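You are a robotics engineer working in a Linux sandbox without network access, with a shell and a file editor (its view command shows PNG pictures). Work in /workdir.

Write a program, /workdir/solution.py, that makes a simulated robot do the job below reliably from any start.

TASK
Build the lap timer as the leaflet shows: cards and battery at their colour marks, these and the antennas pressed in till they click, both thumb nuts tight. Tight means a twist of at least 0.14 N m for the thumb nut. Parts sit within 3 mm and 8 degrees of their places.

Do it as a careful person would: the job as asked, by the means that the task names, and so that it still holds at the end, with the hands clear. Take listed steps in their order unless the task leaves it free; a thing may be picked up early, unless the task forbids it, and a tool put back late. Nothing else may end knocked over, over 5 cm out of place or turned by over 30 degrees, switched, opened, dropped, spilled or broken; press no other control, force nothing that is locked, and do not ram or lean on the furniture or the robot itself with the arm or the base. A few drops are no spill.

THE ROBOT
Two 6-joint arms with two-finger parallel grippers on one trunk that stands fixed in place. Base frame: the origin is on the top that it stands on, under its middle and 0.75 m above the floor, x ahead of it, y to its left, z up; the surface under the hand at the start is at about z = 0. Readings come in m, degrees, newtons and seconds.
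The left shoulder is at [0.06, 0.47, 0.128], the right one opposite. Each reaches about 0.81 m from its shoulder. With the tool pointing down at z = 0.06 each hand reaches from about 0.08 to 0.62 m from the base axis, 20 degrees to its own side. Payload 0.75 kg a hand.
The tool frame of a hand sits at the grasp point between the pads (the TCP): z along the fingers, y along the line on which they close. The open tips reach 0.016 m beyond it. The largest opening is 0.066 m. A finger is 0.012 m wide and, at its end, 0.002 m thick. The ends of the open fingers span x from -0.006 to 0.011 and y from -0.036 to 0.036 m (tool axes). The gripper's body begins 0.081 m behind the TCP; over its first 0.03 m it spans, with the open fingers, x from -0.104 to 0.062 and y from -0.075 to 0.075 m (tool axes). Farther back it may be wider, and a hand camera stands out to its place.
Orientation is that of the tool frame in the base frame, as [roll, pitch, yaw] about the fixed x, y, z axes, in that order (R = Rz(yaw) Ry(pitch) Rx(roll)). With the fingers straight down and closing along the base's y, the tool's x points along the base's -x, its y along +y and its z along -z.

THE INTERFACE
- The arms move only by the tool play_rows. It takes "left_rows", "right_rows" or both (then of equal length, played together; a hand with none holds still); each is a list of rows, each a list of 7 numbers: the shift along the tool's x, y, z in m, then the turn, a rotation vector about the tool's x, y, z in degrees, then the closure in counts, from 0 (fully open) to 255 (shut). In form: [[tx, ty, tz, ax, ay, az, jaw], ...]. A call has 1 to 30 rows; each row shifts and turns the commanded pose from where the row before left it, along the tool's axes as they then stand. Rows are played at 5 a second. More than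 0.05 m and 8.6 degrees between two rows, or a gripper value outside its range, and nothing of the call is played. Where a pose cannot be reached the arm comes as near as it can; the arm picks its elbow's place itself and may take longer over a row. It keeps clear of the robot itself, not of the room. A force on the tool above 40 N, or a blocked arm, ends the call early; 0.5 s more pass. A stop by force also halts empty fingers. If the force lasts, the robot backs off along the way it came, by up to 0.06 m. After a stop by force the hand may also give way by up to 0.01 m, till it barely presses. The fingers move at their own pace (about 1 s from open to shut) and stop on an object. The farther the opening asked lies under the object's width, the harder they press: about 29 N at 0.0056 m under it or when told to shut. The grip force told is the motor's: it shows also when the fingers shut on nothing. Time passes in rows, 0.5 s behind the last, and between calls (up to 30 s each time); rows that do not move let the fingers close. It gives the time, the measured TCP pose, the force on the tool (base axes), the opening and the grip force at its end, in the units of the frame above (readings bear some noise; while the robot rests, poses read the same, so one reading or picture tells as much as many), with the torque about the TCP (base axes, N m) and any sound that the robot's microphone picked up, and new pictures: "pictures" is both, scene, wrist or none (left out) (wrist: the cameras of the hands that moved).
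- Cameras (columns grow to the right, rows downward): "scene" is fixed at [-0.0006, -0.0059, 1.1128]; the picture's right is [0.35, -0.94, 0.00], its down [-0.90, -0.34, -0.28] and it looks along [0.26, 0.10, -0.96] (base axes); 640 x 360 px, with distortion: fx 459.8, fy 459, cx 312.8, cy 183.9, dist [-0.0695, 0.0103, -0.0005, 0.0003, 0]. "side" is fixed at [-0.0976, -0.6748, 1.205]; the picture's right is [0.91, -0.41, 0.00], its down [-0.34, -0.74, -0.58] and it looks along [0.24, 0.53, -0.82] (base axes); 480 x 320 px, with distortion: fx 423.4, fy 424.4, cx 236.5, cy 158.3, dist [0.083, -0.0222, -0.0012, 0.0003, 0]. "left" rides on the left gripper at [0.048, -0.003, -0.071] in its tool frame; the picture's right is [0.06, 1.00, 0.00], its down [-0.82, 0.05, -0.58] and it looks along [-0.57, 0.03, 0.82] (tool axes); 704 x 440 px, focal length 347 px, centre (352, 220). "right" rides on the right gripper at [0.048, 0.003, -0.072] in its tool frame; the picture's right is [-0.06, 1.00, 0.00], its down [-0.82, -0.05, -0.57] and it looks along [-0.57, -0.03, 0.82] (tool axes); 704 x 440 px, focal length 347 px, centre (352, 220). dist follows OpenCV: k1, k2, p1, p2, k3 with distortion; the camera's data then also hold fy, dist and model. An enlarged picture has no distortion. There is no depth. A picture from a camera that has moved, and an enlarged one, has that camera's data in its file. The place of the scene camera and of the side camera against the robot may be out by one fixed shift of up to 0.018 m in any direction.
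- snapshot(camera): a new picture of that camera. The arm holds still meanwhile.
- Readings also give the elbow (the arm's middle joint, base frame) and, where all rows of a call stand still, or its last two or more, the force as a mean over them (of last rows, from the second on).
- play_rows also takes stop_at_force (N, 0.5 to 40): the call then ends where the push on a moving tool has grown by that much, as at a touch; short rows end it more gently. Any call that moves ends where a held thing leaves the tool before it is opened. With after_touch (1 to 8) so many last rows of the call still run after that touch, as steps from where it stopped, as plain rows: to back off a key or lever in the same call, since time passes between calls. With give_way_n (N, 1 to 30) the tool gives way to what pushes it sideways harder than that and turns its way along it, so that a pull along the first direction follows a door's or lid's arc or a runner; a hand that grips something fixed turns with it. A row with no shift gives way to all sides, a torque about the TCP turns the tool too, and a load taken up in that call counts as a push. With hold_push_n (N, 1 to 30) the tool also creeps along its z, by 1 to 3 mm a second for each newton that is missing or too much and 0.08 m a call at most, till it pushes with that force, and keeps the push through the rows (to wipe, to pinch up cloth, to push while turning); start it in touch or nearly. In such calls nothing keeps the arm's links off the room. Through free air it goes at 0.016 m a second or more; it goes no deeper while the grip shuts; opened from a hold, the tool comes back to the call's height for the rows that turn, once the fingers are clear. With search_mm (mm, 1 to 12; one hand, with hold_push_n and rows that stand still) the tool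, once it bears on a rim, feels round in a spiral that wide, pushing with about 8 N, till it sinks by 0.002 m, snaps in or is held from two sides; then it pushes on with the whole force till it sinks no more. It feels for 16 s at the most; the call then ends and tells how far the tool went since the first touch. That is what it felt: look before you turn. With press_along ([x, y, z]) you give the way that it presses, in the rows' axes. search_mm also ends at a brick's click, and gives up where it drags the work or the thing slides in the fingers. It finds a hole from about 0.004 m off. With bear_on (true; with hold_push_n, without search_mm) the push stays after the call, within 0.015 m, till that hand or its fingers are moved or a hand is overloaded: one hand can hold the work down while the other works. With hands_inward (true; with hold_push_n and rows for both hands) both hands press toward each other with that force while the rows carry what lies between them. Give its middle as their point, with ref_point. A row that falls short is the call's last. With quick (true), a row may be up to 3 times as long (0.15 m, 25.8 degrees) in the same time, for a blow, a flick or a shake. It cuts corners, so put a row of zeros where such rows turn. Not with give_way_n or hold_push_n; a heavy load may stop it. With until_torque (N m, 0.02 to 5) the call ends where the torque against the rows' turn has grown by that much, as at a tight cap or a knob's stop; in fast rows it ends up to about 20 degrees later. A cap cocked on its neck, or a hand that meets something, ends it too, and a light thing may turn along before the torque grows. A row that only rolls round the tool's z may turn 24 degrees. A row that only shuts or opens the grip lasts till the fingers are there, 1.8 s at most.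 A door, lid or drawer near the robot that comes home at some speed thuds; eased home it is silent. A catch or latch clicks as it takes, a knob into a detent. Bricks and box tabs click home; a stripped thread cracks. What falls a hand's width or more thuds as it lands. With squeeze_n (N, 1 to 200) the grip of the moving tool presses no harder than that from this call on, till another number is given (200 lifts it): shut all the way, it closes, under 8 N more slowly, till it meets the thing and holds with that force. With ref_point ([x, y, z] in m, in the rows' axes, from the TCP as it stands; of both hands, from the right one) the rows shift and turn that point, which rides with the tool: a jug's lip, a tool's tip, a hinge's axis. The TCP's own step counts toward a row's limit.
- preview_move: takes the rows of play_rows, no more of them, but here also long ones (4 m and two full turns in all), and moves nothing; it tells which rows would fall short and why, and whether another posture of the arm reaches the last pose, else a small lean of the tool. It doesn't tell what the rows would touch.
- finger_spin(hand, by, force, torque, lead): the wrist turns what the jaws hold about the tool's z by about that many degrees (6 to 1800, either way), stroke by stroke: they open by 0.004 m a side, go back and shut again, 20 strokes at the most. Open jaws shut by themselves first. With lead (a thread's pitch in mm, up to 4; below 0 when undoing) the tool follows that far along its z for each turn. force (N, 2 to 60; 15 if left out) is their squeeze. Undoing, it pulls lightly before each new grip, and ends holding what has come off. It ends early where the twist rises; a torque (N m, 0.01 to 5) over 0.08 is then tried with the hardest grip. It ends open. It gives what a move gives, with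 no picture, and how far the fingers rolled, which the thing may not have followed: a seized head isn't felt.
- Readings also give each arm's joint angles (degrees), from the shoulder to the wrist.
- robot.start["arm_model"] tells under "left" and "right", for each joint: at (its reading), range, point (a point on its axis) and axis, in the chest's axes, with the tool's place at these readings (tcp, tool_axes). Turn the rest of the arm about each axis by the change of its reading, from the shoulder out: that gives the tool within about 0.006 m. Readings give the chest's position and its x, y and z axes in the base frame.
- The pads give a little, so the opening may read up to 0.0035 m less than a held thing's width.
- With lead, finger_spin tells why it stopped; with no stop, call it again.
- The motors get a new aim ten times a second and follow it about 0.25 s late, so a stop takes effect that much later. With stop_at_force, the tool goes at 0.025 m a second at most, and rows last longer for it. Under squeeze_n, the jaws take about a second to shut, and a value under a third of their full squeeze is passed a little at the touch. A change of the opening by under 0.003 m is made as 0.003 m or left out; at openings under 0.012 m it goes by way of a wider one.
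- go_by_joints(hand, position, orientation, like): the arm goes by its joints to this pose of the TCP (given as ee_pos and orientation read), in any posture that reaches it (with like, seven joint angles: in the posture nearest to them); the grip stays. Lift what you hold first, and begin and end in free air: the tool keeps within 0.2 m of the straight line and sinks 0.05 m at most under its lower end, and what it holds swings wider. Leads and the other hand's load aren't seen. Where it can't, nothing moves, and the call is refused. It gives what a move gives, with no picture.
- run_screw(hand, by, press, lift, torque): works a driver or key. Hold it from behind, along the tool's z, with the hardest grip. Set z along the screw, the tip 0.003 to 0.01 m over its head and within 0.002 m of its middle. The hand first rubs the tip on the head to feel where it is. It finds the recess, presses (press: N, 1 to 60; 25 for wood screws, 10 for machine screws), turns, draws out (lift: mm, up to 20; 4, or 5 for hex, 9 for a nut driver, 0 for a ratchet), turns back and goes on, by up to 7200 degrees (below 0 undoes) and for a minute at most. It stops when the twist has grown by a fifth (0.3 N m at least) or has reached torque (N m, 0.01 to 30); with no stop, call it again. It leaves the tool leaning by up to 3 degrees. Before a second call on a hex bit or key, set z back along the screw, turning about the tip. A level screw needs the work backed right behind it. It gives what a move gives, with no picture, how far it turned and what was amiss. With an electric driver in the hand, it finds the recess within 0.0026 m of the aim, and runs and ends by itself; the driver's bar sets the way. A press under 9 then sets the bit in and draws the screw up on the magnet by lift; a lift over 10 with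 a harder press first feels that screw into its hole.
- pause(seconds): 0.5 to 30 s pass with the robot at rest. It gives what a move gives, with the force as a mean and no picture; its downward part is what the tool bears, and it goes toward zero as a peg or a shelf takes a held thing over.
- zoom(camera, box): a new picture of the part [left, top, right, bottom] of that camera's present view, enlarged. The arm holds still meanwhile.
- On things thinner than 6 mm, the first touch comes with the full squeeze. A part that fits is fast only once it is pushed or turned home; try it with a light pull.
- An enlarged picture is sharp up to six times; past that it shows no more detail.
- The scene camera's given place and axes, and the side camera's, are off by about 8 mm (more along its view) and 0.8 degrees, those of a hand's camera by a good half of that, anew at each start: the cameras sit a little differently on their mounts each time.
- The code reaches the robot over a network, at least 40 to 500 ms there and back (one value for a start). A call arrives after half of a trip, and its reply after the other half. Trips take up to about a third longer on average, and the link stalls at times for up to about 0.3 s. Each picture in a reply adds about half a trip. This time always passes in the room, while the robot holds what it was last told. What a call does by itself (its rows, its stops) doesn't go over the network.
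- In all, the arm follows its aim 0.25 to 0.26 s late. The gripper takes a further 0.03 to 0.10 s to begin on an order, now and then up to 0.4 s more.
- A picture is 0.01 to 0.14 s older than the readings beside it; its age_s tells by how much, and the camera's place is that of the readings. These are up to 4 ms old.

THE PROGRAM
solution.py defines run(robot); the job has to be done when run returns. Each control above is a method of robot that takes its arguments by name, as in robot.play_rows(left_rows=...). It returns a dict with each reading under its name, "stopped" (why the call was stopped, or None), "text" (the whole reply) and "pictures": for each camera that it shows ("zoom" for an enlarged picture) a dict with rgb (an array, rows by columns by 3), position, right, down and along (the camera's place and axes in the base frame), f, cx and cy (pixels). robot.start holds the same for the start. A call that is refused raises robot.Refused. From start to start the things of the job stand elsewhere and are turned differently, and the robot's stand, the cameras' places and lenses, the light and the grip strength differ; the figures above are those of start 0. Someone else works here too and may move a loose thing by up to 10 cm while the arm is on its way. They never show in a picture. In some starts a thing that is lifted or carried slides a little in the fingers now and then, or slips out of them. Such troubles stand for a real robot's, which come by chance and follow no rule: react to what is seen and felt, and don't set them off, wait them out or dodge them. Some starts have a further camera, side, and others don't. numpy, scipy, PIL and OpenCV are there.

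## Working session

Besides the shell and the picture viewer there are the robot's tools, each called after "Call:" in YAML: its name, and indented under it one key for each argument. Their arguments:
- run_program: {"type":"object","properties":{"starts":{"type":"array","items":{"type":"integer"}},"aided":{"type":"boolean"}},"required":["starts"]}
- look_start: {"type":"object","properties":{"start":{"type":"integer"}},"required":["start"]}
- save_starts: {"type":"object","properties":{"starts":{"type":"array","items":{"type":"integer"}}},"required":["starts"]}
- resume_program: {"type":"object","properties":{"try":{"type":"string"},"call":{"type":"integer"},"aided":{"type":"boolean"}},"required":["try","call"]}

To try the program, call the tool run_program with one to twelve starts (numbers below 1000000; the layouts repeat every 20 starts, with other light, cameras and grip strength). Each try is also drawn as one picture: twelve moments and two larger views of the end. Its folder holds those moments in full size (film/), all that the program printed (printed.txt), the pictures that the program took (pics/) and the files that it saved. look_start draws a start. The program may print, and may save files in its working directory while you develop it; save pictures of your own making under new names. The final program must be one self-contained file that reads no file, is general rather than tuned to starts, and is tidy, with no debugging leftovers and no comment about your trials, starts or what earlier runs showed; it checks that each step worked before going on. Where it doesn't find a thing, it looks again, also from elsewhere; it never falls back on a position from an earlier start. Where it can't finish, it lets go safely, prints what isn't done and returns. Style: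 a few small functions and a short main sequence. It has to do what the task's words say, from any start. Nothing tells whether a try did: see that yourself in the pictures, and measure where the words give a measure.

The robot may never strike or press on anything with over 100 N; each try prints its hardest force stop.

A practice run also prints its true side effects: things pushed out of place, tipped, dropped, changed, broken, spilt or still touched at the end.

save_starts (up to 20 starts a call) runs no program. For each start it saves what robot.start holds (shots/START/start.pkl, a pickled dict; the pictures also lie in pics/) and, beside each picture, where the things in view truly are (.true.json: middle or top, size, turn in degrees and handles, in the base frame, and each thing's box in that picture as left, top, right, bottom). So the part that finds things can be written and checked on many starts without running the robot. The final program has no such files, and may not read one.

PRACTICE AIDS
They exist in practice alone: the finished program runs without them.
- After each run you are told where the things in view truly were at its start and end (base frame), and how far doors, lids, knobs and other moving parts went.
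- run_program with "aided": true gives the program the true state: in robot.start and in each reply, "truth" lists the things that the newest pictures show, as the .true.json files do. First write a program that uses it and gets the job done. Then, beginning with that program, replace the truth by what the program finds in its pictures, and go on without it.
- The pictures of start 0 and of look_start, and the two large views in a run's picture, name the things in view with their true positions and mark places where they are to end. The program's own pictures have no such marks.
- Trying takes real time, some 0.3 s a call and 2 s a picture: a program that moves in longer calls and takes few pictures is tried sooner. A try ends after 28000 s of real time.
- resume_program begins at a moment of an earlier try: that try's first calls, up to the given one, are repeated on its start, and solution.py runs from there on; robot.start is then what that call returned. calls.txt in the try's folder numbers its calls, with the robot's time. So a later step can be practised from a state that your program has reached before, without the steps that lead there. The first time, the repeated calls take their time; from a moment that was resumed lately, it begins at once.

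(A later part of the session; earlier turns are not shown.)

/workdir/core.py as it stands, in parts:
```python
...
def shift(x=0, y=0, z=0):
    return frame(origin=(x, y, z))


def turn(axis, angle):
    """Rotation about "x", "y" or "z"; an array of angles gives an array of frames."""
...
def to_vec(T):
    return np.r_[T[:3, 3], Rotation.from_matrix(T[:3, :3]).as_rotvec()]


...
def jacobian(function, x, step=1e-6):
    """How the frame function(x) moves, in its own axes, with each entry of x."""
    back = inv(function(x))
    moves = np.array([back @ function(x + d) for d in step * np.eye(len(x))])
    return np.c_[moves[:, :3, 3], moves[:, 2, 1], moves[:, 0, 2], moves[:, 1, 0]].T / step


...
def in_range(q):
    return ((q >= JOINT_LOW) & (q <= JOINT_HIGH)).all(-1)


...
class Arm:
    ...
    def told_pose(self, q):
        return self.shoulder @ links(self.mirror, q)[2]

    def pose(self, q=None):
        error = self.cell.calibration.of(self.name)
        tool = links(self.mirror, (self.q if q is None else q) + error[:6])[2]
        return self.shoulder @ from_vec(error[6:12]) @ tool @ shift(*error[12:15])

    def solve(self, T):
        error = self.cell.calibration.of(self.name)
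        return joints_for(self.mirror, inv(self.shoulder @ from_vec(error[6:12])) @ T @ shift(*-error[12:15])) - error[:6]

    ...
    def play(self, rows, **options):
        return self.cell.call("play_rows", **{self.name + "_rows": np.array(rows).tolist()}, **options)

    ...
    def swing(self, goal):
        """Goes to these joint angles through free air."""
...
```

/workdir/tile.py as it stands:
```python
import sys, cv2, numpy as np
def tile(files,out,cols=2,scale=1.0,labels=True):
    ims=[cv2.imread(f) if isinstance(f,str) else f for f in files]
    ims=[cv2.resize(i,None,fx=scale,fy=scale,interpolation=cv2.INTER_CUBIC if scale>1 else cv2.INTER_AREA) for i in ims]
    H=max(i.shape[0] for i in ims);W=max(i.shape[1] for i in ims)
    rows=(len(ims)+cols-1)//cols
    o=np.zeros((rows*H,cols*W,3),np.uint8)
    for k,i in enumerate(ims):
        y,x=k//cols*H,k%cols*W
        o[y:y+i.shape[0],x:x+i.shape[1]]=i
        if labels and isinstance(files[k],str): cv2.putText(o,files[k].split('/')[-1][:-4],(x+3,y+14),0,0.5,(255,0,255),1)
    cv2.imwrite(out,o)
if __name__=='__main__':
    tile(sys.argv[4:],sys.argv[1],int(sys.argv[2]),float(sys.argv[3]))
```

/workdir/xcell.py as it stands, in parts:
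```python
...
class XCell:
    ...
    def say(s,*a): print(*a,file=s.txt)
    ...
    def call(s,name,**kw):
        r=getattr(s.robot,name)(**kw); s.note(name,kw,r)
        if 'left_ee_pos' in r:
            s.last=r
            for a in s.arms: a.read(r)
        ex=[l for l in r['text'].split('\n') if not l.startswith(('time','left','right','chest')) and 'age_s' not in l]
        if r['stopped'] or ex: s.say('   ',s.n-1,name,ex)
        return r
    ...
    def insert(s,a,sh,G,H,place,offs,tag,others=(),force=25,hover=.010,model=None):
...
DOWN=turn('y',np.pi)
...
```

```bash
cd /workdir && cat solution.py dbg.py && ls runs runs/010_start40 && cat runs/010_start40/log.txt | cut -c1-400
```

```text
import sys; sys.path.insert(0,'/workdir')
from xcell import *
def run(robot):
    k=int(os.getcwd().split('start')[-1])
    c=XCell(robot); a=c.left; b=c.right
    b.swing(b.solve(shift(.2,-.3,.2)@DOWN)); c.calibrate(a)
    a.swing(a.solve(shift(.25,.3,.2)@DOWN))
    if k!=0: c.calibrate(b); b.swing(b.solve(shift(.2,-.3,.2)@DOWN))
    if k==0:
        P={'yellow':(.238,.379),'orange':(.251,.344),'red':(.265,.308),'blue':(.279,.273)}
        F=grasp((0,0,19),(-1,0,0),(0,0,-1)); E=grasp((0,0,19),(0,-1,0),(0,0,-1))
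        for col,G,w,offs in(('blue',F,.03,[(2.2,0),(1.6,0),(1.1,0),(.5,0)]),('red',F,.03,[(0,3.5),(0,2.5),(0,1.5),(0,.5)]),('orange',tilted(F,-35),.03,[(0,0)]*2),('yellow',tilted(E,25),.05,[(0,0)]*2)):
            T=shift(*P[col],.014)@turn('z',-69*DEG); sh=card_shape(col)
            H=c.pick(a,sh,T,G,w,col)
            c.insert(a,sh,G,H,shift(CARD_SLOTS[col]*MM,-18*MM,BOARD_TOP*MM),offs,col); c.leave(a,w)
    if k==20:
        T=shift(.203,.129,.011)@turn('z',34*DEG)@turn('y',-np.pi/2)@shift(z=-.0115)
        G=grasp((3,0,12),(0,1,0),(-1,0,0))
        if not in_range(a.solve(T@G)): G=grasp((3,0,12),(0,-1,0),(-1,0,0))
        H=c.pick(a,BATTERY,T,G,.066,'bat',lift=.08)
        B=shift(.24,0,.2)@turn('x',45*DEG)@turn('z',90*DEG)
        c.say((B@G)[:3,2],a.solve(B@G)/DEG)
        a.swing(a.solve(B@inv(H))); H=c.held(a,BATTERY,G,H,'bat_h'); B=a.pose()@H
        Gs=[grasp((0,0,23),(s,0,0),(0,0,-1)) for s in(1,-1)]
        for G2 in Gs:
            c.say(b.solve(B@G2)/DEG,b.solve(c.calibration.base()@shift(.072,-.018,.0185)@G2)/DEG)
            q=b.solve(B@G2@shift(z=-.07))
            if not in_range(q): continue
            b.grip(.04); b.swing(q); c.brief(b,'pre')
            v=c.view(b); B2=c.see(b,v,BATTERY,a.pose()@H,spread(2,1),'bat_taker')
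            for z in(.05,.035,.02,.01,0):
                b.glide(B2@G2@shift(z=-z)); c.brief(b,f'near{z}',B2@G2@shift(z=-z))
            c.call('zoom',camera='scene',box=[240,170,400,260]); c.view(a); c.view(b)
            if norm((b.pose()-B2@G2)[:3,3])<.004: break
            b.glide(B2@G2@shift(z=-.07))
        c.settle(b,B2@G2,n=2); b.grip(0); c.brief(b,'shut',B2@G2); H=inv(b.pose())@B2
        a.grip(.066); a.glide(a.pose()@shift(z=-.06)); a.swing(a.solve(shift(.25,.3,.2)@DOWN))
        H=c.held(b,BATTERY,G2,H,'bat_b',wide=2)
        c.insert(b,BATTERY,G2,H,shift(.072,-.018,.0185),[(2.2,0),(1.6,0),(1.1,0),(.5,0),(0,0)],'bat'); c.leave(b,.04)
        for p,x,t,offs in(((.342,-.206),81,0,[(3,0),(2.2,0),(1.6,0),(1.1,0),(.5,0)]),((.340,-.253),-27,-35,[(0,0)]*2)):
            T=shift(*p,.014)@turn('z',50*DEG); G=tilted(grasp((0,0,56),(0,1,0),(0,0,-1)),t)
            H=c.pick(b,ANTENNA,T,G,.04,'ant',doubt=spread(2,np.array([1.5,1.5,.01])))
            c.insert(b,ANTENNA,G,H,shift(x*MM,.038,.0165)@turn('z',145*DEG),offs,'ant',hover=.011); c.leave(b,.04)
    if k==40:
        T=shift(.461,.395,0)@turn('z',-65*DEG); G=grasp((0,0,27),(0,1,0),(0,0,-1))
        H=c.pick(a,COVER,T,G,.066,'cover',lift=.09)
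        a.swing(a.solve(shift(.3,.2,.08)@turn('z',-90*DEG)@inv(H)))
        c.insert(a,COVER,G,H,shift(0,-.018,.016),[(0,2),(0,1.2),(0,0),(0,0)],'cover',force=10,hover=.016); c.leave(a,.066)
        a.swing(a.solve(shift(.25,.3,.2)@DOWN))
        T=shift(.124,-.289,0)@turn('z',60*DEG); G=grasp((0,0,9.5),(0,1,0),(0,0,-1))@shift(PAD[0])
        H=c.pick(b,NUT,T,G,.04,'nut',doubt=spread(np.array([3,3,4]),np.array([.5,.5,.01])),lift=.1)
        place=shift(.112,-.018,.0625)@turn('z',150*DEG)
        H=c.insert(b,NUT,G,H,place,[(0,0)],'nut',force=6,hover=.005,others=[(c.calibration.base()@shift(0,-.018,.016),COVER)])
        T=c.calibration.base()@place@inv(H)
        for i in range(3):
            r=c.call('finger_spin',hand='right',by=720,lead=1,torque=.2); c.brief(b,'spin',T); c.say(r['text'],[t for t in r.get('truth',[]) if 'nut' in t['name'] or 'base' in t['name']])
            r=b.play([[0]*6+[255 if b.opening<.022 else 130]],pictures='wrist'); c.say([t for t in r.get('truth',[]) if 'nut' in t['name'] or 'base' in t['name']])
        b.grip(.04); b.play([[0,0,-.02,0,0,0,b.jaw]]*3)
import cv2, numpy as np, pickle, glob, json
from core import *
from xlib import load_run, thing
from tile import tile
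np.set_printoptions(precision=3,suppress=True,linewidth=170)
def show(v,items,s=1,crop=None,gamma=1):
    im=cv2.resize((v.image[:,:,::-1]**gamma*255).astype(np.uint8),None,fx=s,fy=s,interpolation=cv2.INTER_CUBIC); U=[]
    for shape,T in items:
        X,n,c=v.samples(shape,T)
        if not len(X): continue
        uv=v.pixels(T,X); off,w=v.edges(uv,n,c,2); U.append(uv)
        for u,g in zip(uv,(abs(off)<1.3)&(w>.3)):
            cv2.circle(im,tuple(((u+.5)*s*16-8).astype(int)),14,(255,0,255) if g else (255,255,0),-1,cv2.LINE_AA,4)
    if crop and U:
        U=np.vstack(U); c=((U.min(0)+U.max(0))/2*s); im=cv2.getRectSubPix(im,crop,tuple(map(float,c)))
    return im
def rpose(e,h): return frame(Rotation.from_euler('xyz',e[h+'_orientation'],degrees=True).as_matrix(),e[h+'_ee_pos'])
def mmdeg(T): return (to_vec(T)/np.r_[[MM]*3,[DEG]*3]).round(1)
runs:
002_start18
003_start0
004_start0
005_start0
005_start3
006_start18
007_start0
008_start0
009_start0
010_start0
010_start20
010_start40

runs/010_start40:
calls.txt
d000_base.jpg
d001_base.jpg
d002_base.jpg
d003_base.jpg
d004_base.jpg
d005_base.jpg
d006_base.jpg
d007_base.jpg
d008_base.jpg
d009_base.jpg
d010_cover.jpg
d011_cover.jpg
d012_cover_held.jpg
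d013_base.jpg
d014_cover_held.jpg
d015_cover_held.jpg
d016_cover_held.jpg
d017_nut.jpg
d018_nut.jpg
d019_nut_held.jpg
d020_base.jpg
d021_nut_held.jpg
film
film.png
log.pk
log.txt
pics
printed.txt
solution.py
2 t4.0 cal pos [283.8 105.6 151.1] err [-1.2  2.5 -5.2] [0.8 0.6 0. ] F [5.5, -5.8, 0.3] w 0.0659 0.1
  base 362 0.88 [-1.8  1.4 -3.   1.1  1.6 -0.7]
4 t7.5 cal pos [295.2  39.9  98.1] err [-2.2  3.5 -9.7] [ 1.3  0.7 -0.2] F [-2.0, 8.8, 0.1] w 0.0659 0.2
  base 384 0.87 [ 1.2  0.9  2.3  0.5 -0.2  0.1]
6 t11.9 cal pos [334.   69.3  98.2] err [ 0.1  1.  -6.3] [0.6 0.3 0.2] F [5.4, -7.9, -1.0] w 0.0659 0.0
  base 321 0.85 [ 0.3 -0.1 -0.2  0.1  0.   0.1]
8 t16.9 cal pos [314.6  54.3  84. ] err [-0.5  0.2 -2.3] [ 0.3 -0.2 -0. ] F [5.5, -6.0, -1.5] w 0.0659 0.1
  base 329 0.82 [-0.1 -0.2 -0.1 -0.1  0.  -0. ]
10 t20.7 cal pos [325.5  35.7 109.7] err [-1.5  0.8 -5.8] [0.6 0.7 0.3] F [-5.5, 8.4, -2.1] w 0.0659 0.0
  base 326 0.87 [ 0.3  0.   0.1  0.   0.  -0. ]
13 t25.6 cal pos [286.5 -67.3 147.7] err [-1.8 -1.9 -8.6] [-1.2  0.6 -0.3] F [-3.5, -5.5, 0.2] w 0.0659 0.2
  base 340 0.75 [-6.  -2.3  6.5  2.7 -0.5  3.7]
15 t29.0 cal pos [339.3 -24.7 101.2] err [-1.3 -2.5 -6.6] [-0.9  0.3  0.2] F [-5.6, -6.0, -0.9] w 0.0659 0.1
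  base 309 0.75 [-0.9  0.8 -0.2 -0.   0.8  0.3]
17 t33.5 cal pos [293.4  -7.4  93.8] err [ -1.6  -1.7 -10.8] [-0.9  0.8 -0.1] F [3.3, 7.2, -1.3] w 0.0659 0.0
  base 407 0.85 [-0.3  0.2  0.5 -0.1 -0.1  0. ]
19 t38.5 cal pos [316.  -16.9  81.5] err [-0.6 -1.6 -4.8] [-0.4  0.2  0.1] F [2.4, 8.1, -1.0] w 0.0659 0.1
  base 262 0.65 [-0.3 -0.5  0.   0.   0.  -0.1]
21 t42.3 cal pos [327.6   3.3 111.7] err [-0.1 -1.2 -3.7] [-0.5  0.3 -0.1] F [-3.9, -8.5, -1.2] w 0.0659 0.2
  base 331 0.85 [-0.1  0.2  0.  -0.   0.1 -0. ]
  see cover 283 1.0 [0.4 0.  0.9 0.1 0.2 0.2] sd [0.18 0.28 0.24 0.45 0.16 0.07]
28 t52.4 settle pos [462.5 391.8  60.1] err [-0.1  0.4 -0.8] [ 0.   0.  -0.1] F [1.1, 1.1, 3.1] w 0.0659 0.1
  see cover 283 1.0 [-0.1  0.2 -0.1 -0.   0.1  0.1] sd [0.15 0.2  0.18 0.32 0.12 0.06]
30 t54.8 settle pos [462.4 391.7  37.2] err [-0.4  0.   0.5] [ 0.1 -0.   0. ] F [1.2, 0.4, 2.9] w 0.0659 0.0
31 t56.4 shut pos [462.7 391.1  36.6] err [-0.1 -0.6 -0.1] [-0.  -0.1  0.1] F [3.1, 0.9, 4.9] w 0.0572 32.4
32 t58.5 lifted pos [462.5 390.7 121.4] F [0.0, -0.7, -4.7] w 0.0572 32.7
  see cover_held 275 0.99 [ 0.4 -0.   0.1  0.  -0.4 -0.1] sd [0.12 0.14 0.13 0.22 0.1  0.05]
  H [-0.2  0.1 -1.5 -0.  -0.4  0.1]
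  base 21 1.0 [-0.   0.1  0.1 -0.   0.  -0. ]
  see cover_held 278 1.0 [-0.4 -0.  -1.3  0.   0.  -0.1] sd [0.12 0.13 0.13 0.21 0.09 0.05]
  H [ 0.2 -0.  -0.2 -0.  -0.3  0.1]
OFFSET (0, 2)
38 t67.3 settle pos [329.   15.9  66.7] err [-1.2  0.1 -1. ] [ 0.1  0.1 -0.1] F [0.1, -1.1, 1.5] w 0.0572 32.7
39 t68.2 settle pos [329.   16.5  64.1] err [-1.2  0.7 -3.6] [ 0.2  0.2 -0.1] F [-3.8, 6.7, -0.6] w 0.0572 33.1
40 t69.1 settle pos [329.2  16.5  65.1] err [-0.9  0.7 -2.6] [0.4 0.2 0.1] F [-1.7, 3.8, -3.5] w 0.0572 32.7
41 t70.2 settle pos [330.1  15.3  67.9] err [-0.1 -0.5  0.2] [ 0.2  0.1 -0.1] F [-1.7, 0.1, -2.8] w 0.0572 33.2
    42 play_rows ["stopped in row 4 (left hand): the force on the tool changed by as much as was asked; the commanded pose now lies on the row's line, as far along as the tool got"]
42 t71.6 pressed pos [330.2  15.3  67.7] err [ 0.1 -0.5 16. ] [-0.3 -0.1 -0.2] F [0.1, 0.5, -2.2] w 0.0572 32.8
43 t72.8 back pos [331.3  13.9  75.7] err [ 1.1 -1.9 24. ] [-0.4 -0.3  0.1] F [-0.2, -0.9, -5.3] w 0.0572 33.0
  see cover_held 280 1.0 [-0.4 -0.  -6.   0.   0.6  0.1] sd [0.13 0.14 0.14 0.22 0.1  0.05]
  H [ 0.   0.4  4.9 -0.1  0.2 -0.2]
OFFSET (0, 1.2)
45 t74.9 settle pos [330.6  12.5  80. ] err [ 1.7 -3.6  7.1] [-0.6 -0.4 -0.1] F [6.0, -13.2, -0.4] w 0.0572 33.0
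46 t75.9 settle pos [331.1  12.8  79.9] err [ 2.2 -3.2  7. ] [-0.7 -0.3  0.3] F [6.8, -12.4, -1.0] w 0.0572 32.8
47 t76.8 settle pos [331.2  13.2  80.3] err [ 2.3 -2.9  7.4] [-0.8 -0.5  0.1] F [5.6, -8.5, -1.7] w 0.0572 32.9
48 t77.7 settle pos [330.   13.6  78.9] err [ 1.1 -2.5  6.1] [-0.8 -0.3 -0.3] F [2.0, -2.7, 0.7] w 0.0572 32.8
49 t78.7 settle pos [330.   13.9  78.6] err [ 1.1 -2.2  5.7] [-0.6 -0.2  0.1] F [1.6, -1.7, 1.0] w 0.0572 32.3
    50 play_rows ["stopped in row 6 (left hand): the force on the tool changed by as much as was asked; the commanded pose now lies on the row's line, as far along as the tool got"]
50 t80.6 pressed pos [329.9  14.5  67.9] err [ 1.  -1.6 11. ] [-0.8 -0.5  0.5] F [0.3, -1.0, -0.9] w 0.0572 32.7
51 t81.8 back pos [329.   15.9  79.5] err [ 0.1 -0.2 22.6] [-0.  -0.  -0.1] F [-0.6, -0.4, -5.3] w 0.0572 32.7
  see cover_held 279 1.0 [-0.7 -0.  -0.9 -0.   0.8  0.1] sd [0.13 0.14 0.14 0.22 0.1  0.05]
  H [ 0.3 -0.   5.1  0.   0.9 -0.1]
OFFSET (0, 0)
53 t83.9 settle pos [327.5  15.5  78.1] err [-0.6 -0.5  4.9] [ 0.   0.2 -0.2] F [7.7, -12.2, -1.0] w 0.0572 32.9
54 t84.9 settle pos [327.6  15.1  75.8] err [-0.5 -0.9  2.6] [-0.2  0.  -0.1] F [2.4, -4.6, 1.4] w 0.0572 32.6
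55 t85.8 settle pos [327.3  16.1  75.2] err [-0.8  0.1  2. ] [ 0.   0.2 -0.1] F [-2.7, 4.1, -1.4] w 0.0572 32.7
56 t86.7 settle pos [327.3  16.1  75.2] err [-0.8  0.1  2. ] [ 0.   0.2 -0. ] F [-1.9, 4.4, -1.8] w 0.0572 32.3
57 t87.7 settle pos [327.4  16.1  75. ] err [-0.7  0.1  1.9] [ 0.1  0.2 -0.1] F [-2.8, 4.0, 0.0] w 0.0572 32.7
    58 play_rows ["stopped in row 8 (left hand): the force on the tool changed by as much as was asked; the commanded pose now lies on the row's line, as far along as the tool got"]
58 t90.0 pressed pos [327.7  16.   57.6] err [-0.4 -0.   0.5] [-0.3 -0.2  0. ] F [-1.2, 3.1, -0.6] w 0.0572 32.9
59 t91.2 open pos [327.1  17.4  57.9] err [-0.6  1.4  0.3] [0.4 0.2 0.1] F [-3.0, 2.8, -0.8] w 0.0659 0.1
60 t92.7 away pos [328.1  15.6 100.8] F [-0.4, 1.1, -4.8] w 0.0659 0.0
  see nut 61 0.8 [ 1.7  2.  -3.2 -0.  -0.  -0. ] sd [0.68 0.16 1.46 0.48 0.49 0.01]
67 t102.6 settle pos [ 123.7 -285.6   39.5] err [0.6 0.9 0.2] [0.3 0.1 0.2] F [1.2, 0.5, 3.7] w 0.04 0.1
68 t103.5 settle pos [ 123.3 -286.9   38.2] err [ 0.2 -0.4 -1.1] [0.1 0.2 0.2] F [1.1, -0.1, 1.0] w 0.04 0.1
  see nut 67 0.8 [ 1.  -0.1 -1.2 -0.  -0.  -0. ] sd [0.41 0.13 0.81 0.25 0.25 0.  ]
70 t105.8 settle pos [ 123.7 -285.    16.2] err [-0.   0.7  2.1] [-0.   0.1  0.1] F [-1.1, -2.2, 15.6] w 0.04 0.0
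71 t106.7 settle pos [ 123.7 -285.    16.1] err [-0.   0.7  2. ] [-0.   0.2  0.2] F [-1.0, -4.3, 19.6] w 0.04 0.1
72 t107.7 settle pos [ 123.7 -284.9   16.1] err [-0.   0.8  2. ] [0.1 0.1 0.2] F [-0.1, -5.0, 20.2] w 0.0397 0.1
73 t109.0 shut pos [ 120.6 -282.6   16.3] err [-3.1  3.1  2.2] [0.4 0.  0.2] F [-3.2, -1.4, 16.8] w 0.0189 33.3
74 t111.3 lifted pos [ 123.  -282.5  117.5] F [-0.8, 0.1, -3.6] w 0.0186 33.2
  see nut_held 56 0.85 [ 1.  -0.2 -0.3 -0.  -0.3 -0. ] sd [0.35 0.14 0.61 0.3  1.61 0.3 ]
  H [ 0.5 -0.2  1.4  0.  -0.   0. ]
  base 58 1.0 [-0.  -0.8 -0.1 -0.1  0.1  0. ]
  see nut_held 57 0.85 [ 0.  -0.2 -0.7 -0.   0.1 -0. ] sd [0.39 0.14 0.65 0.3  1.41 0.3 ]
  H [ 0.4 -0.1  2.1  0.   0.   0. ]
OFFSET (0, 0)
79 t118.4 settle pos [327.  -91.8  86.9] err [-0.9  0.2 -1.2] [-0.2  0.1  0. ] F [0.7, 0.8, 2.8] w 0.0186 33.1
80 t119.4 settle pos [327.3 -92.1  85.4] err [-0.6 -0.1 -2.7] [-0.1  0.   0. ] F [2.2, 4.1, 1.1] w 0.0186 33.4
81 t120.3 settle pos [327.9 -90.7  88.2] err [0.  1.3 0.1] [ 0.1  0.1 -0.1] F [-0.5, 1.3, -1.0] w 0.0186 32.9
82 t121.2 settle pos [327.9 -91.6  86.6] err [ 0.   0.4 -1.5] [-0.1 -0.1  0.4] F [3.1, 3.7, 0.2] w 0.0186 32.6
83 t122.2 settle pos [327.6 -91.8  88.1] err [-0.2  0.2 -0. ] [-0.2  0.1 -0.2] F [-1.7, -3.3, -1.8] w 0.0186 32.7
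    84 play_rows ["stopped in row 8 (right hand): the force on the tool changed by as much as was asked; the commanded pose now lies on the row's line, as far along as the tool got"]
84 t124.5 pressed pos [329.9 -88.3  75.1] err [ 2.   3.7 -8. ] [ 0.8 -0.6 -0.2] F [1.9, 3.4, 0.9] w 0.0186 33.3
    85 finger_spin ['fingers rolled: 220.0', 'strokes: 4']
85 t187.2 spin pos [331.7 -90.9  72.5] err [  3.9   1.1 -10.6] [  -1.3    1.  -160.5] F [-0.2, -0.9, 1.7] w 0.0659 0.1
time: 187.2
left_ee_pos: [0.2521, 0.3059, 0.1983]
left_orientation: [177.5, 1.5, -179.6]
left_contact_force: [0.3, 0.7, -0.1]
left_mean force: [-0.02, 0.42, 0.01]
left_torque: [0.02, 0.0, -0.02]
left_gripper_width: 0.0659
left_grip_force: 0.0
left_joint angles: [42.7, -19.4, 0.0, 115.7, -2.9, 84.3, 43.4]
left_elbow: [0.028, 0.4999, 0.4308]
right_ee_pos: [0.3303, -0.0875, 0.0744]
right_orientation: [-179.8, -1.1, 84.2]
right_contact_force: [-0.2, -0.9, 1.7]
right_mean force: [-0.64, -0.4, 1.35]
right_torque: [-0.08, 0.03, 0.03]
right_gripper_width: 0.0659
right_grip_force: 0.1
right_joint angles: [54.4, 25.3, 0.0, 84.0, 0.8, 69.7, 149.9]
right_elbow: [0.1661, -0.322, 0.374]
chest position: [-0.0, 0.0, 0.128]
chest axes: [[1.0, 0.0, 0.0], [0.0, 1.0, 0.0], [0.0, 0.0, 1.0]]
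fingers rolled: 220.0
strokes: 4 [{'name': 'timer base', 'centre': [0.347, 0.02, 0.031], 'size': [0.256, 0.112, 0.062], 'yaw': -90.0, 'tilt': 0, 'foot_top_z': [0.0, 0.063]}, {'name': 'thumb nut', 'centre': [0.401, -0.19, 0.007], 'size': [0.02, 0.02, 0.013], 'yaw': 154.0, 'tilt': 0, 'foot_top_z': [0.0, 0.013]}, {'name': 'thumb nut', 'centre': [0.328, -0.092, 0.066], 'size': [0.02, 0.02, 0.013], 'yaw': -139.0, 'tilt': 0,
[{'name': 'timer base', 'centre': [0.347, 0.02, 0.031], 'size': [0.256, 0.112, 0.062], 'yaw': -90.0, 'tilt': 0, 'foot_top_z': [0.0, 0.063]}, {'name': 'thumb nut', 'centre': [0.401, -0.19, 0.007], 'size': [0.02, 0.02, 0.013], 'yaw': 154.0, 'tilt': 0, 'foot_top_z': [0.0, 0.013]}, {'name': 'thumb nut', 'centre': [0.328, -0.092, 0.066], 'size': [0.02, 0.02, 0.013], 'yaw': -139.0, 'tilt': 0, 'foot_top_
    87 finger_spin ['fingers rolled: 180.0', 'strokes: 3']
87 t252.6 spin pos [331.4 -89.6  73.6] err [ 3.6  2.4 -9.5] [  -1.     0.  -160.4] F [-4.8, -5.5, 0.0] w 0.0659 0.1
time: 252.6
left_ee_pos: [0.2522, 0.3059, 0.1983]
left_orientation: [177.5, 1.5, -179.6]
left_contact_force: [0.2, -0.5, 0.5]
left_mean force: [0.14, -0.08, -0.05]
left_torque: [0.01, 0.04, -0.04]
left_gripper_width: 0.0659
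left_grip_force: 0.0
left_joint angles: [42.8, -19.4, 0.0, 115.7, -2.9, 84.3, 43.4]
left_elbow: [0.028, 0.4999, 0.4308]
right_ee_pos: [0.33, -0.0861, 0.0755]
right_orientation: [179.8, -0.5, 84.3]
right_contact_force: [-4.8, -5.5, 0.0]
right_mean force: [-3.93, -5.13, -0.38]
right_torque: [0.13, -0.01, 0.13]
right_gripper_width: 0.0659
right_grip_force: 0.1
right_joint angles: [54.8, 25.7, 0.0, 83.3, 0.1, 70.4, 150.4]
right_elbow: [0.166, -0.3199, 0.3729]
chest position: [-0.0, 0.0, 0.128]
chest axes: [[1.0, 0.0, 0.0], [0.0, 1.0, 0.0], [0.0, 0.0, 1.0]]
fingers rolled: 180.0
strokes: 3 [{'name': 'timer base', 'centre': [0.348, 0.021, 0.031], 'size': [0.256, 0.112, 0.062], 'yaw': -89.0, 'tilt': 0, 'foot_top_z': [0.0, 0.063]}, {'name': 'thumb nut', 'centre': [0.401, -0.19, 0.007], 'size': [0.02, 0.02, 0.013], 'yaw': 154.0, 'tilt': 0, 'foot_top_z': [0.0, 0.013]}, {'name': 'thumb nut', 'centre': [0.33, -0.091, 0.065], 'size': [0.02, 0.02, 0.013], 'yaw': 45.0, 'tilt': 0, '
[{'name': 'timer base', 'centre': [0.348, 0.021, 0.031], 'size': [0.256, 0.112, 0.062], 'yaw': -89.0, 'tilt': 0, 'foot_top_z': [0.0, 0.063]}, {'name': 'thumb nut', 'centre': [0.401, -0.19, 0.007], 'size': [0.02, 0.02, 0.013], 'yaw': 154.0, 'tilt': 0, 'foot_top_z': [0.0, 0.013]}, {'name': 'thumb nut', 'centre': [0.33, -0.091, 0.065], 'size': [0.02, 0.02, 0.013], 'yaw': 45.0, 'tilt': 0, 'foot_top_z'
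    89 finger_spin ['fingers rolled: 82.0', 'strokes: 2']
89 t318.6 spin pos [331.1 -91.4  71.4] err [  3.3   0.6 -11.7] [  -1.3    1.3 -123.5] F [0.3, -1.1, -1.6] w 0.0659 0.0
time: 318.6
left_ee_pos: [0.2522, 0.3059, 0.1983]
left_orientation: [177.5, 1.5, -179.6]
left_contact_force: [-0.2, -0.7, -0.1]
left_mean force: [0.02, 0.02, 0.07]
left_torque: [0.01, 0.0, -0.05]
left_gripper_width: 0.0659
left_grip_force: 0.1
left_joint angles: [42.8, -19.4, 0.0, 115.7, -2.9, 84.3, 43.4]
left_elbow: [0.028, 0.4999, 0.4308]
right_ee_pos: [0.3297, -0.0879, 0.0733]
right_orientation: [179.9, -1.1, 121.2]
right_contact_force: [0.3, -1.1, -1.6]
right_mean force: [1.28, 1.5, 0.73]
right_torque: [0.07, -0.05, 0.0]
right_gripper_width: 0.0659
right_grip_force: 0.0
right_joint angles: [54.4, 25.5, 0.0, 84.0, 1.1, 70.0, 112.8]
right_elbow: [0.167, -0.321, 0.373]
chest position: [-0.0, 0.0, 0.128]
chest axes: [[1.0, 0.0, 0.0], [0.0, 1.0, 0.0], [0.0, 0.0, 1.0]]
fingers rolled: 82.0
strokes: 2 [{'name': 'timer base', 'centre': [0.348, 0.021, 0.031], 'size': [0.256, 0.112, 0.062], 'yaw': -89.0, 'tilt': 0, 'foot_top_z': [0.0, 0.063]}, {'name': 'thumb nut', 'centre': [0.401, -0.19, 0.007], 'size': [0.02, 0.02, 0.013], 'yaw': 154.0, 'tilt': 0, 'foot_top_z': [0.0, 0.013]}, {'name': 'thumb nut', 'centre': [0.33, -0.091, 0.065], 'size': [0.02, 0.02, 0.013], 'yaw': -36.0, 'tilt': 0, 
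[{'name': 'timer base', 'centre': [0.348, 0.021, 0.031], 'size': [0.256, 0.112, 0.062], 'yaw': -89.0, 'tilt': 0, 'foot_top_z': [0.0, 0.063]}, {'name': 'thumb nut', 'centre': [0.401, -0.19, 0.007], 'size': [0.02, 0.02, 0.013], 'yaw': 154.0, 'tilt': 0, 'foot_top_z': [0.0, 0.013]}, {'name': 'thumb nut', 'centre': [0.33, -0.091, 0.065], 'size': [0.02, 0.02, 0.013], 'yaw': -36.0, 'tilt': 0, 'foot_top_z
```

```bash
cd /workdir && cat runs/010_start0/log.txt | cut -c1-330 | tail -90; python3 -c "
import json
print(json.dumps(json.load(open('shots/0/pics/000_scene.true.json')))[:3500])"
```

```text
96 t114.4 settle pos [333.7  98.2  56. ] err [-0.1 -1.5  5.7] [-0.4 -0.4 -0.1] F [-1.5, 0.9, 0.5] w 0.0076 28.8
97 t115.2 settle pos [333.7  98.2  56. ] err [-0.1 -1.5  5.7] [-0.4 -0.4 -0.1] F [-1.8, 1.5, 0.7] w 0.0076 28.5
    98 play_rows ["stopped in row 9 (left hand): the force on the tool changed by as much as was asked; the commanded pose now lies on the row's line, as far along as the tool got"]
98 t117.7 pressed pos [337.8  93.8  47.3] err [ 4.  -6.   7.1] [-2.1 -1.7  0.4] F [1.4, -1.9, 0.2] w 0.0078 28.8
99 t118.7 back pos [332.  101.6  54.5] err [-1.8  1.8 14.3] [0.1 0.2 0.1] F [-0.5, -0.1, -4.9] w 0.0076 29.2
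  see red_held 98 0.82 [0.1 0.4 0.2 1.2 0.1 0. ] sd [0.13 0.43 0.51 1.32 0.25 0.21]
  H [ 0.3 -0.1 -6.4 -0.1 -6.3 -0. ]
OFFSET (0, 0.5)
101 t120.5 settle pos [332.2  99.4  57.4] err [-0.5 -0.3  7.7] [-0.6 -0.4  0.1] F [-6.3, 4.9, -1.9] w 0.0076 28.6
102 t121.3 settle pos [333.5  98.4  58.7] err [ 0.7 -1.3  9.1] [-0.8 -0.5  0.2] F [-5.8, 6.3, 0.1] w 0.0076 28.4
103 t122.1 settle pos [333.6  98.8  58.1] err [ 0.9 -0.8  8.4] [-0.6 -0.5  0. ] F [0.0, -0.2, 0.8] w 0.0076 29.5
104 t122.9 settle pos [333.6  99.1  57.9] err [ 0.9 -0.6  8.2] [-0.6 -0.4  0. ] F [-1.2, 0.8, 0.4] w 0.0076 28.8
105 t123.7 settle pos [333.5  99.1  56.6] err [ 0.8 -0.5  6.9] [-0.6 -0.6 -0.1] F [1.4, -1.8, 1.7] w 0.0076 28.8
    106 play_rows ["stopped in row 10 (left hand): the force on the tool changed by as much as was asked; the commanded pose now lies on the row's line, as far along as the tool got"]
106 t126.2 pressed pos [335.5  96.1  46.3] err [ 2.8 -3.5  6.7] [-1.5 -1.4 -0.3] F [-2.5, 5.2, -0.4] w 0.0078 29.2
107 t127.2 back pos [333.7  96.5  53.7] err [ 1.  -3.1 14.1] [-0.6 -0.3  0. ] F [0.0, -0.4, -4.0] w 0.0078 28.8
  see red_held 91 0.76 [ 0.1  0.2  0.2  1.1  0.1 -0. ] sd [0.13 0.16 0.5  0.97 0.25 0.23]
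  H [ 0.3 -0.4 -7.1 -0.1 -7.3  0. ]
109 t129.2 open pos [333.5  96.5  55.1] err [-0.4  0.2  1. ] [-0.   0.1 -0. ] F [-0.3, -0.1, -4.3] w 0.0297 0.1
110 t130.4 away pos [336.8  95.9  93.1] F [-0.3, -0.1, -4.2] w 0.0297 0.0
  see orange 58 0.79 [-3.2  0.2 -0.7 -0.1 -1.  -0.3] sd [0.28 0.88 0.83 0.95 0.57 0.53]
116 t137.9 settle pos [235.2 341.3  61.7] err [ 0.4 -0.9  0.4] [0.2 0.1 0.1] F [-0.7, -0.7, 3.4] w 0.0297 0.0
117 t138.7 settle pos [235.1 344.1  60.3] err [ 0.4  1.9 -1. ] [ 0.  -0.3  0.7] F [1.5, -4.5, 0.1] w 0.0297 0.0
  see orange 64 0.58 [ 0.6  0.2 -0.3 -0.1  0.1 -0. ] sd [0.16 0.52 0.44 0.48 0.33 0.35]
119 t140.8 settle pos [248.2 344.3  41.8] err [ 0.1 -1.8  0.5] [-0.1 -0.1 -0.1] F [-0.9, -2.3, 1.8] w 0.0297 0.0
120 t141.6 settle pos [247.9 346.   41.2] err [-0.2 -0.1 -0.1] [-0.1  0.  -0. ] F [0.3, -5.3, -1.8] w 0.0297 0.1
121 t142.8 shut pos [248.3 346.4  41.1] err [ 0.2  0.2 -0.2] [-0.2  0.1 -0. ] F [0.9, -4.2, -0.5] w 0.0078 29.3
122 t144.2 lifted pos [247.7 348.1  90.1] F [-0.5, 1.1, -5.0] w 0.0078 29.1
  see orange_held 70 0.58 [ 0.2 -0.8  0.9 -0.7 -0.1  0.1] sd [0.11 0.8  0.42 1.35 0.24 0.24]
  H [-0.3 -0.2 -1.8 -0.   0.5 -0.2]
  base 171 0.63 [-0.3 -0.1  0.1 -0.   0.   0. ]
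  see orange_held 49 0.41 [ 0.  -0.2 -0.4 -0.4 -0.   0. ] sd [0.14 0.8  0.43 1.34 0.27 0.26]
  H [-0.  -0.  -1.5 -0.   1.  -0.1]
OFFSET (0, 0)
127 t151.1 settle pos [325.4  -6.8  52.9] err [-1.2  1.6 -2.7] [ 0.3  0.  -0.2] F [0.9, -2.4, 3.0] w 0.0078 28.7
128 t151.9 settle pos [326.2  -6.5  53.2] err [-0.4  1.9 -2.4] [0.4 0.2 0.1] F [-2.1, 6.9, 0.2] w 0.0078 28.4
129 t152.7 settle pos [327.7  -8.6  55.4] err [ 1.2 -0.2 -0.2] [-0.1  0.1  0.2] F [-2.5, 4.8, -0.3] w 0.0078 29.5
130 t153.5 settle pos [326.5  -9.1  55.2] err [-0.1 -0.7 -0.4] [-0.  -0.1 -0.1] F [0.9, -2.6, 1.7] w 0.0078 28.9
131 t154.3 settle pos [326.8  -6.8  54. ] err [ 0.2  1.6 -1.6] [0.3 0.1 0.2] F [-1.1, 0.6, 0.6] w 0.0078 28.8
    132 play_rows ["stopped in row 9 (left hand): the force on the tool changed by as much as was asked; the commanded pose now lies on the row's line, as far along as the tool got"]
132 t156.8 pressed pos [326.9  -8.7  50.2] err [ 0.3 -0.3  4.7] [-0.3 -1.3  0.1] F [-0.6, 3.4, 0.1] w 0.0078 28.6
133 t157.8 back pos [327.4  -9.1  59.9] err [ 0.9 -0.7 14.4] [-0.  -0.3  0.1] F [-0.8, 0.6, -4.2] w 0.0078 29.5
  see orange_held 57 0.47 [ 0.2 -0.3  0.3 -0.5 -0.   0.1] sd [0.13 0.77 0.4  1.26 0.26 0.25]
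  H [-0.5 -0.3 -2.   0.   1.6 -0.2]
OFFSET (0, 0)
135 t159.7 settle pos [326.4 -11.6  60.2] err [ 0.  -3.4  5.4] [-0.5  0.  -0.4] F [1.7, -4.9, 0.9] w 0.0078 28.8
136 t160.5 settle pos [326.  -11.7  60.1] err [-0.4 -3.6  5.3] [-0.5 -0.1 -0.5] F [2.1, -4.8, 0.8] w 0.0078 29.0
137 t161.3 settle pos [327.3 -11.1  60.2] err [ 0.9 -2.9  5.3] [-0.7 -0.5 -0.3] F [1.1, -5.9, 0.4] w 0.0078 28.8
138 t162.1 settle pos [327.9  -9.9  59.7] err [ 1.5 -1.8  4.8] [-0.6 -0.3 -0. ] F [1.7, -2.2, -0.6] w 0.0078 29.2
139 t162.9 settle pos [326.4  -8.8  59.4] err [-0.  -0.7  4.5] [-0.3 -0.2  0.1] F [0.1, 2.9, -1.3] w 0.0078 29.0
    140 play_rows ["stopped in row 12 (left hand): the force on the tool changed by as much as was asked; the commanded pose now lies on the row's line, as far along as the tool got"]
140 t166.5 pressed pos [330.9 -20.2  49.2] err [  4.5 -12.1   4.4] [-3.4 -2.6 -0.4] F [0.0, 1.6, -0.8] w 0.0078 29.2
141 t167.5 back pos [327.5 -10.3  59.3] err [ 1.1 -2.2 14.4] [-0.4 -0.3 -0.2] F [-0.4, 0.1, -3.6] w 0.0078 29.2
  see orange_held 57 0.47 [-0.2  0.5  0.4 -0.8 -0.  -0.2] sd [0.15 0.98 0.49 1.45 0.27 0.25]
  H [-1.4  0.2 -2.4  0.2  2.5  0.1]
143 t169.6 open pos [327.  -10.2  60.4] err [-0.3  0.2  0.7] [ 0.2  0.1 -0. ] F [-1.0, 0.0, -4.7] w 0.0297 0.2
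144 t170.8 away pos [303.3  -9.7  88.8] F [0.9, -3.0, -3.0] w 0.0297 0.1
  see yellow 62 0.97 [-5.8 -1.3 -0.9  0.3  0.3 -0.4] sd [0.25 0.44 0.86 0.92 0.53 0.44]
150 t178.6 settle pos [229.3 398.5  61.2] err [ 0.7 -1.1  0.5] [-0.1  0.   0.5] F [1.3, 1.4, 2.4] w 0.0498 0.0
151 t179.4 settle pos [227.1 399.7  59.5] err [-1.5  0.1 -1.1] [ 0.3  0.2 -0.5] F [0.2, -0.7, 1.4] w 0.0498 0.0
  see yellow 70 0.92 [ 0.  -0.   0.   0.   0.3 -0.1] sd [0.18 0.24 0.54 0.48 0.36 0.31]
153 t181.4 settle pos [233.2 388.8  41.1] err [ 1.  -1.3  2.2] [-0.  -0.  -0.2] F [1.2, 0.7, 2.8] w 0.0498 0.0
154 t182.2 settle pos [232.8 389.8  39. ] err [ 0.6 -0.3  0.1] [ 0.2 -0.2 -0. ] F [2.2, -2.4, 1.4] w 0.0498 0.0
155 t183.4 shut pos [232.8 390.1  39.2] err [0.5 0.  0.3] [-0.1 -0.1  0.1] F [0.1, 0.3, 1.8] w 0.0328 28.9
156 t184.9 lifted pos [232.6 390.4  90.3] F [0.2, -0.5, -4.4] w 0.0328 28.8
  see yellow_held 69 0.6 [ 0.   0.  -0.8 -0.   0.   0. ] sd [0.97 0.15 0.4  0.3  1.93 0.23]
  H [-0.1 -1.1 -0.   0.6 -0.1 -0.2]
  base 135 0.63 [-0.   0.3 -0.1  0.  -0.   0. ]
  see yellow_held 68 0.59 [-0.6  0.  -1.  -0.  -0.3 -0.1] sd [0.97 0.15 0.4  0.3  1.93 0.24]
  H [-1.2 -0.   0.6 -0.   0.2  0. ]
OFFSET (0, 0)
161 t191.1 settle pos [329.   70.9  52.9] err [ 0.9  1.2 -2.3] [-0.   0.6  0.3] F [1.0, 0.9, 1.5] w 0.0328 28.9
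162 t191.9 settle pos [330.9  71.9  51.9] err [ 2.7  2.3 -3.3] [0.4 0.1 0.4] F [2.3, -1.9, 0.9] w 0.0328 28.4
163 t192.7 settle pos [328.7  71.9  51.8] err [ 0.6  2.3 -3.5] [ 0.5  0.3 -0.3] F [2.8, -2.3, 0.5] w 0.0328 28.6
164 t193.5 settle pos [329.9  71.8  51. ] err [ 1.7  2.2 -4.2] [0.3 0.1 0.2] F [3.6, -2.5, 0.0] w 0.0328 28.8
165 t194.3 settle pos [330.1  71.1  51.9] err [ 1.9  1.5 -3.4] [0.2 0.1 0.3] F [-1.8, 3.5, -2.3] w 0.0328 28.9
    166 play_rows ["stopped in row 12 (left hand): the force on the tool changed by as much as was asked; the commanded pose now lies on the row's line, as far along as the tool got"]
166 t197.3 pressed pos [337.4  58.   47.6] err [  9.3 -11.6   2.4] [-3.9 -2.4  1.2] F [1.2, -2.5, -1.1] w 0.033 29.4
167 t198.3 back pos [329.7  68.3  62.9] err [ 1.5 -1.3 17.7] [-0.3 -0.1  0.3] F [-0.6, 0.1, -4.0] w 0.033 28.4
  see yellow_held 57 0.49 [ 2.4  0.  -0.1 -0.   0.8  0.1] sd [0.98 0.2  0.78 0.3  1.95 0.26]
  H [ 1.2 -0.   1.4  0.  -0.6 -0.1]
OFFSET (0, 0)
169 t200.4 settle pos [329.8  74.5  55.9] err [1.5 2.3 1. ] [ 0.4 -0.   0.2] F [2.6, -3.5, -1.8] w 0.033 29.4
170 t201.3 settle pos [328.7  74.3  56. ] err [0.4 2.  1.1] [ 0.3  0.  -0.2] F [3.6, -4.0, -1.4] w 0.033 28.8
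171 t202.2 settle pos [329.   73.9  56.3] err [0.8 1.7 1.4] [ 0.2 -0.1 -0.1] F [4.3, -3.1, -1.4] w 0.033 29.1
172 t203.0 settle pos [329.   73.9  56.3] err [0.8 1.7 1.4] [ 0.2 -0.1 -0.1] F [4.0, -4.2, -1.3] w 0.033 29.3
173 t203.8 settle pos [328.9  73.9  56.3] err [0.7 1.7 1.4] [ 0.2 -0.1 -0.1] F [3.1, -4.4, -1.4] w 0.033 28.5
174 t206.8 pressed pos [331.6  55.7  35.3] err [  3.3 -16.5  -9.6] [-3.6 -2.2  0.3] F [1.4, -8.8, 14.6] w 0.033 28.8
175 t207.8 open pos [337.1  60.   33.3] err [ 5.6  4.3 -2. ] [ 0.  -0.   0.8] F [1.4, -4.4, 13.7] w 0.0496 0.1
176 t209.4 away pos [330.2  78.1  68.7] F [1.4, -2.4, -3.4] w 0.0501 0.0
{"time_s": 0.0, "things": [{"name": "timer base", "centre": [0.346, 0.02, 0.031], "size": [0.256, 0.112, 0.062], "yaw": -90.0, "tilt": 0, "foot_top_z": [0.0, 0.063], "box": [296, 149, 405, 221]}, {"name": "timer cover", "centre": [0.461, 0.395, 0.02], "size": [0.244, 0.058, 0.039], "yaw": 115.0, "tilt": 0, "foot_top_z": [0.0, 0.039], "box": [182, 82, 248, 113]}, {"name": "receiver card", "centre": [0.265, 0.308, 0.025], "size": [0.034, 0.009, 0.037], "yaw": -159.0, "tilt": 0, "foot_top_z": [0.007, 0.044], "box": [228, 164, 234, 180]}, {"name": "receiver card", "centre": [0.238, 0.379, 0.025], "size": [0.034, 0.009, 0.037], "yaw": -159.0, "tilt": 1, "foot_top_z": [0.007, 0.044], "box": [197, 165, 204, 181]}, {"name": "receiver card", "centre": [0.279, 0.273, 0.026], "size": [0.034, 0.009, 0.037], "yaw": -159.0, "tilt": 0, "foot_top_z": [0.007, 0.044], "box": [243, 164, 248, 180]}, {"name": "receiver card", "centre": [0.251, 0.344, 0.025], "size": [0.034, 0.009, 0.037], "yaw": -159.0, "tilt": 1, "foot_top_z": [0.007, 0.044], "box": [213, 164, 219, 180]}, {"name": "timer battery", "centre": [0.203, 0.129, 0.011], "size": [0.044, 0.022, 0.037], "yaw": -56.0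, "tilt": 90, "foot_top_z": [0.0, 0.022], "box": [279, 213, 300, 231]}, {"name": "thumb nut", "centre": [0.401, -0.19, 0.007], "size": [0.02, 0.02, 0.013], "yaw": 154.0, "tilt": 0, "foot_top_z": [0.0, 0.013]}, {"name": "thumb nut", "centre": [0.124, -0.289, 0.007], "size": [0.02, 0.02, 0.013], "yaw": 78.0, "tilt": 0, "foot_top_z": [0.0, 0.013], "box": [439, 308, 448, 316]}, {"name": "antenna", "centre": [0.342, -0.206, 0.043], "size": [0.018, 0.018, 0.074], "yaw": 177.0, "tilt": 0, "foot_top_z": [0.006, 0.08], "box": [434, 204, 447, 216]}, {"name": "antenna", "centre": [0.34, -0.253, 0.043], "size": [0.018, 0.018, 0.074], "yaw": 177.0, "tilt": 0, "foot_top_z": [0.006, 0.08], "box": [452, 213, 466, 224]}, {"name": "antenna", "centre": [0.337, -0.301, 0.043], "size": [0.018, 0.018, 0.074], "yaw": 177.0, "tilt": 0, "foot_top_z": [0.006, 0.08], "box": [470, 220, 485, 231]}, {"name": "antenna", "centre": [0.334, -0.349, 0.043], "size": [0.018, 0.018, 0.074], "yaw": 177.0, "tilt": 0, "foot_top_z": [0.006, 0.08], "box": [489, 234, 495, 239]}, {"name": "antenna holder", "centre": [0.338, -0.277, 0.007], "size": [0.19, 0.05, 0.014], "yaw": -93.0, "tilt": 0, "foot_top_z": [0.0, 0.014], "box": [423, 203, 500, 250]}, {"name": "card holder", "centre": [0.269, 0.306, 0.007], "size": [0.2, 0.05, 0.014], "yaw": -69.0, "tilt": 0, "foot_top_z": [0.0, 0.014], "box": [194, 162, 273, 185]}, {"name": "leaflet", "centre": [0.577, 0.006, 0.133], "size": [0.42, 0.193, 0.265], "yaw": -86.0, "tilt": 0, "foot_top_z": [0.0, 0.265], "box": [302, 11, 501, 157]}]}
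```

View /workdir/start0/pics/000_scene.png

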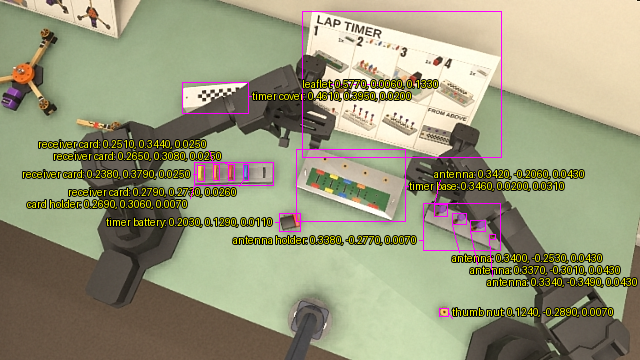

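```bash
cd /workdir && cat > solution.py <<'EOF'
import sys; sys.path.insert(0,'/workdir')
from xcell import *
def follow(a,aims,**kw):
    P=[a.told_pose(q) for q in [a.aim,*aims]]
    rows=[[*(to_vec(inv(A)@B)/np.r_[1,1,1,DEG,DEG,DEG]),a.jaw] for A,B in zip(P,P[1:])]
    a.aim=aims[-1]; return a.play(rows,**kw)
def gbj(c,a,aim):
    a.aim=aim; T=a.told_pose(aim)
    return c.call("go_by_joints", hand=a.name, position=T[:3, 3].tolist(),orientation=Rotation.from_matrix(T[:3, :3]).as_euler("xyz", degrees=True).tolist(),like=np.insert(aim / DEG, 2, 0).tolist())
def run(robot):
    k=int(os.getcwd().split('start')[-1]); rng=np.random.default_rng(k)
    c=XCell(robot); a=c.left; b=c.right
    c.calibration.state[:48]=0
    b.swing(b.solve(shift(.2,-.3,.2)@DOWN))
    poses=[shift(.3,0,.13)@DOWN, shift(.2,.1,.13)@turn('z',1)@DOWN, shift(.3,-.05,.14)@turn('z',-.4)@turn('x',-.5)@DOWN, shift(.25,.25,.13)@turn('z',-1)@turn('y',-.5)@DOWN]
    for T in poses:
        if not in_range(a.solve(T)): c.say('skip'); continue
        for var in('V1','V2','V3','V4'):
            a.swing(a.solve(shift(.01,.01,.03)@T)); goal=a.solve(T); lag=None; out=[]; t0=c.last['time']
            h,n=(.02,5) if var=='V2' else (.012,3)
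            up=a.solve(shift(z=h)@T)-goal; lag=np.where(-up>0,a.lag[1],a.lag[0])*(abs(up)>.1*DEG); lag[0]=.35*DEG
            for i in range(8):
                Tg=shift(*(rng.uniform(-1,1,2)*MM if i>3 else (0,0)))@T
                J=jacobian(lambda d:shift(*a.pose(goal+np.r_[d,0,0,0])[:3,3]),np.zeros(3))[:3]
                aim=goal+lag+np.r_[np.linalg.solve(J,(Tg-T)[:3,3]),0,0,0]
                side=np.array([-1.2,0,0,0,0,0])*DEG
                if var=='V4': side=np.array([-1.2,*np.sign(up[1:])*[1,1,.7,.7,.7]])*DEG
                if var=='V3':
                    for q in(aim+up+side,aim+up,aim): gbj(c,a,q)
                else:
                    follow(a,[(a.aim+aim+up+side)/2,aim+up+side,aim+up+side,aim+up+side/2,*[aim+up*(1-j/n) for j in range(n+1)]])
                e=(Tg-a.pose())[:3,3]; out.append((e/MM).round(1).tolist()); lag=lag+np.r_[np.linalg.solve(J,e),0,0,0]
            c.say(var,f"{(c.last['time']-t0)/8:.1f}s",*out)
        c.say('up',up/DEG,'lag',(a.aim-a.q)/DEG)
EOF
echo ok
```

```text
ok
```

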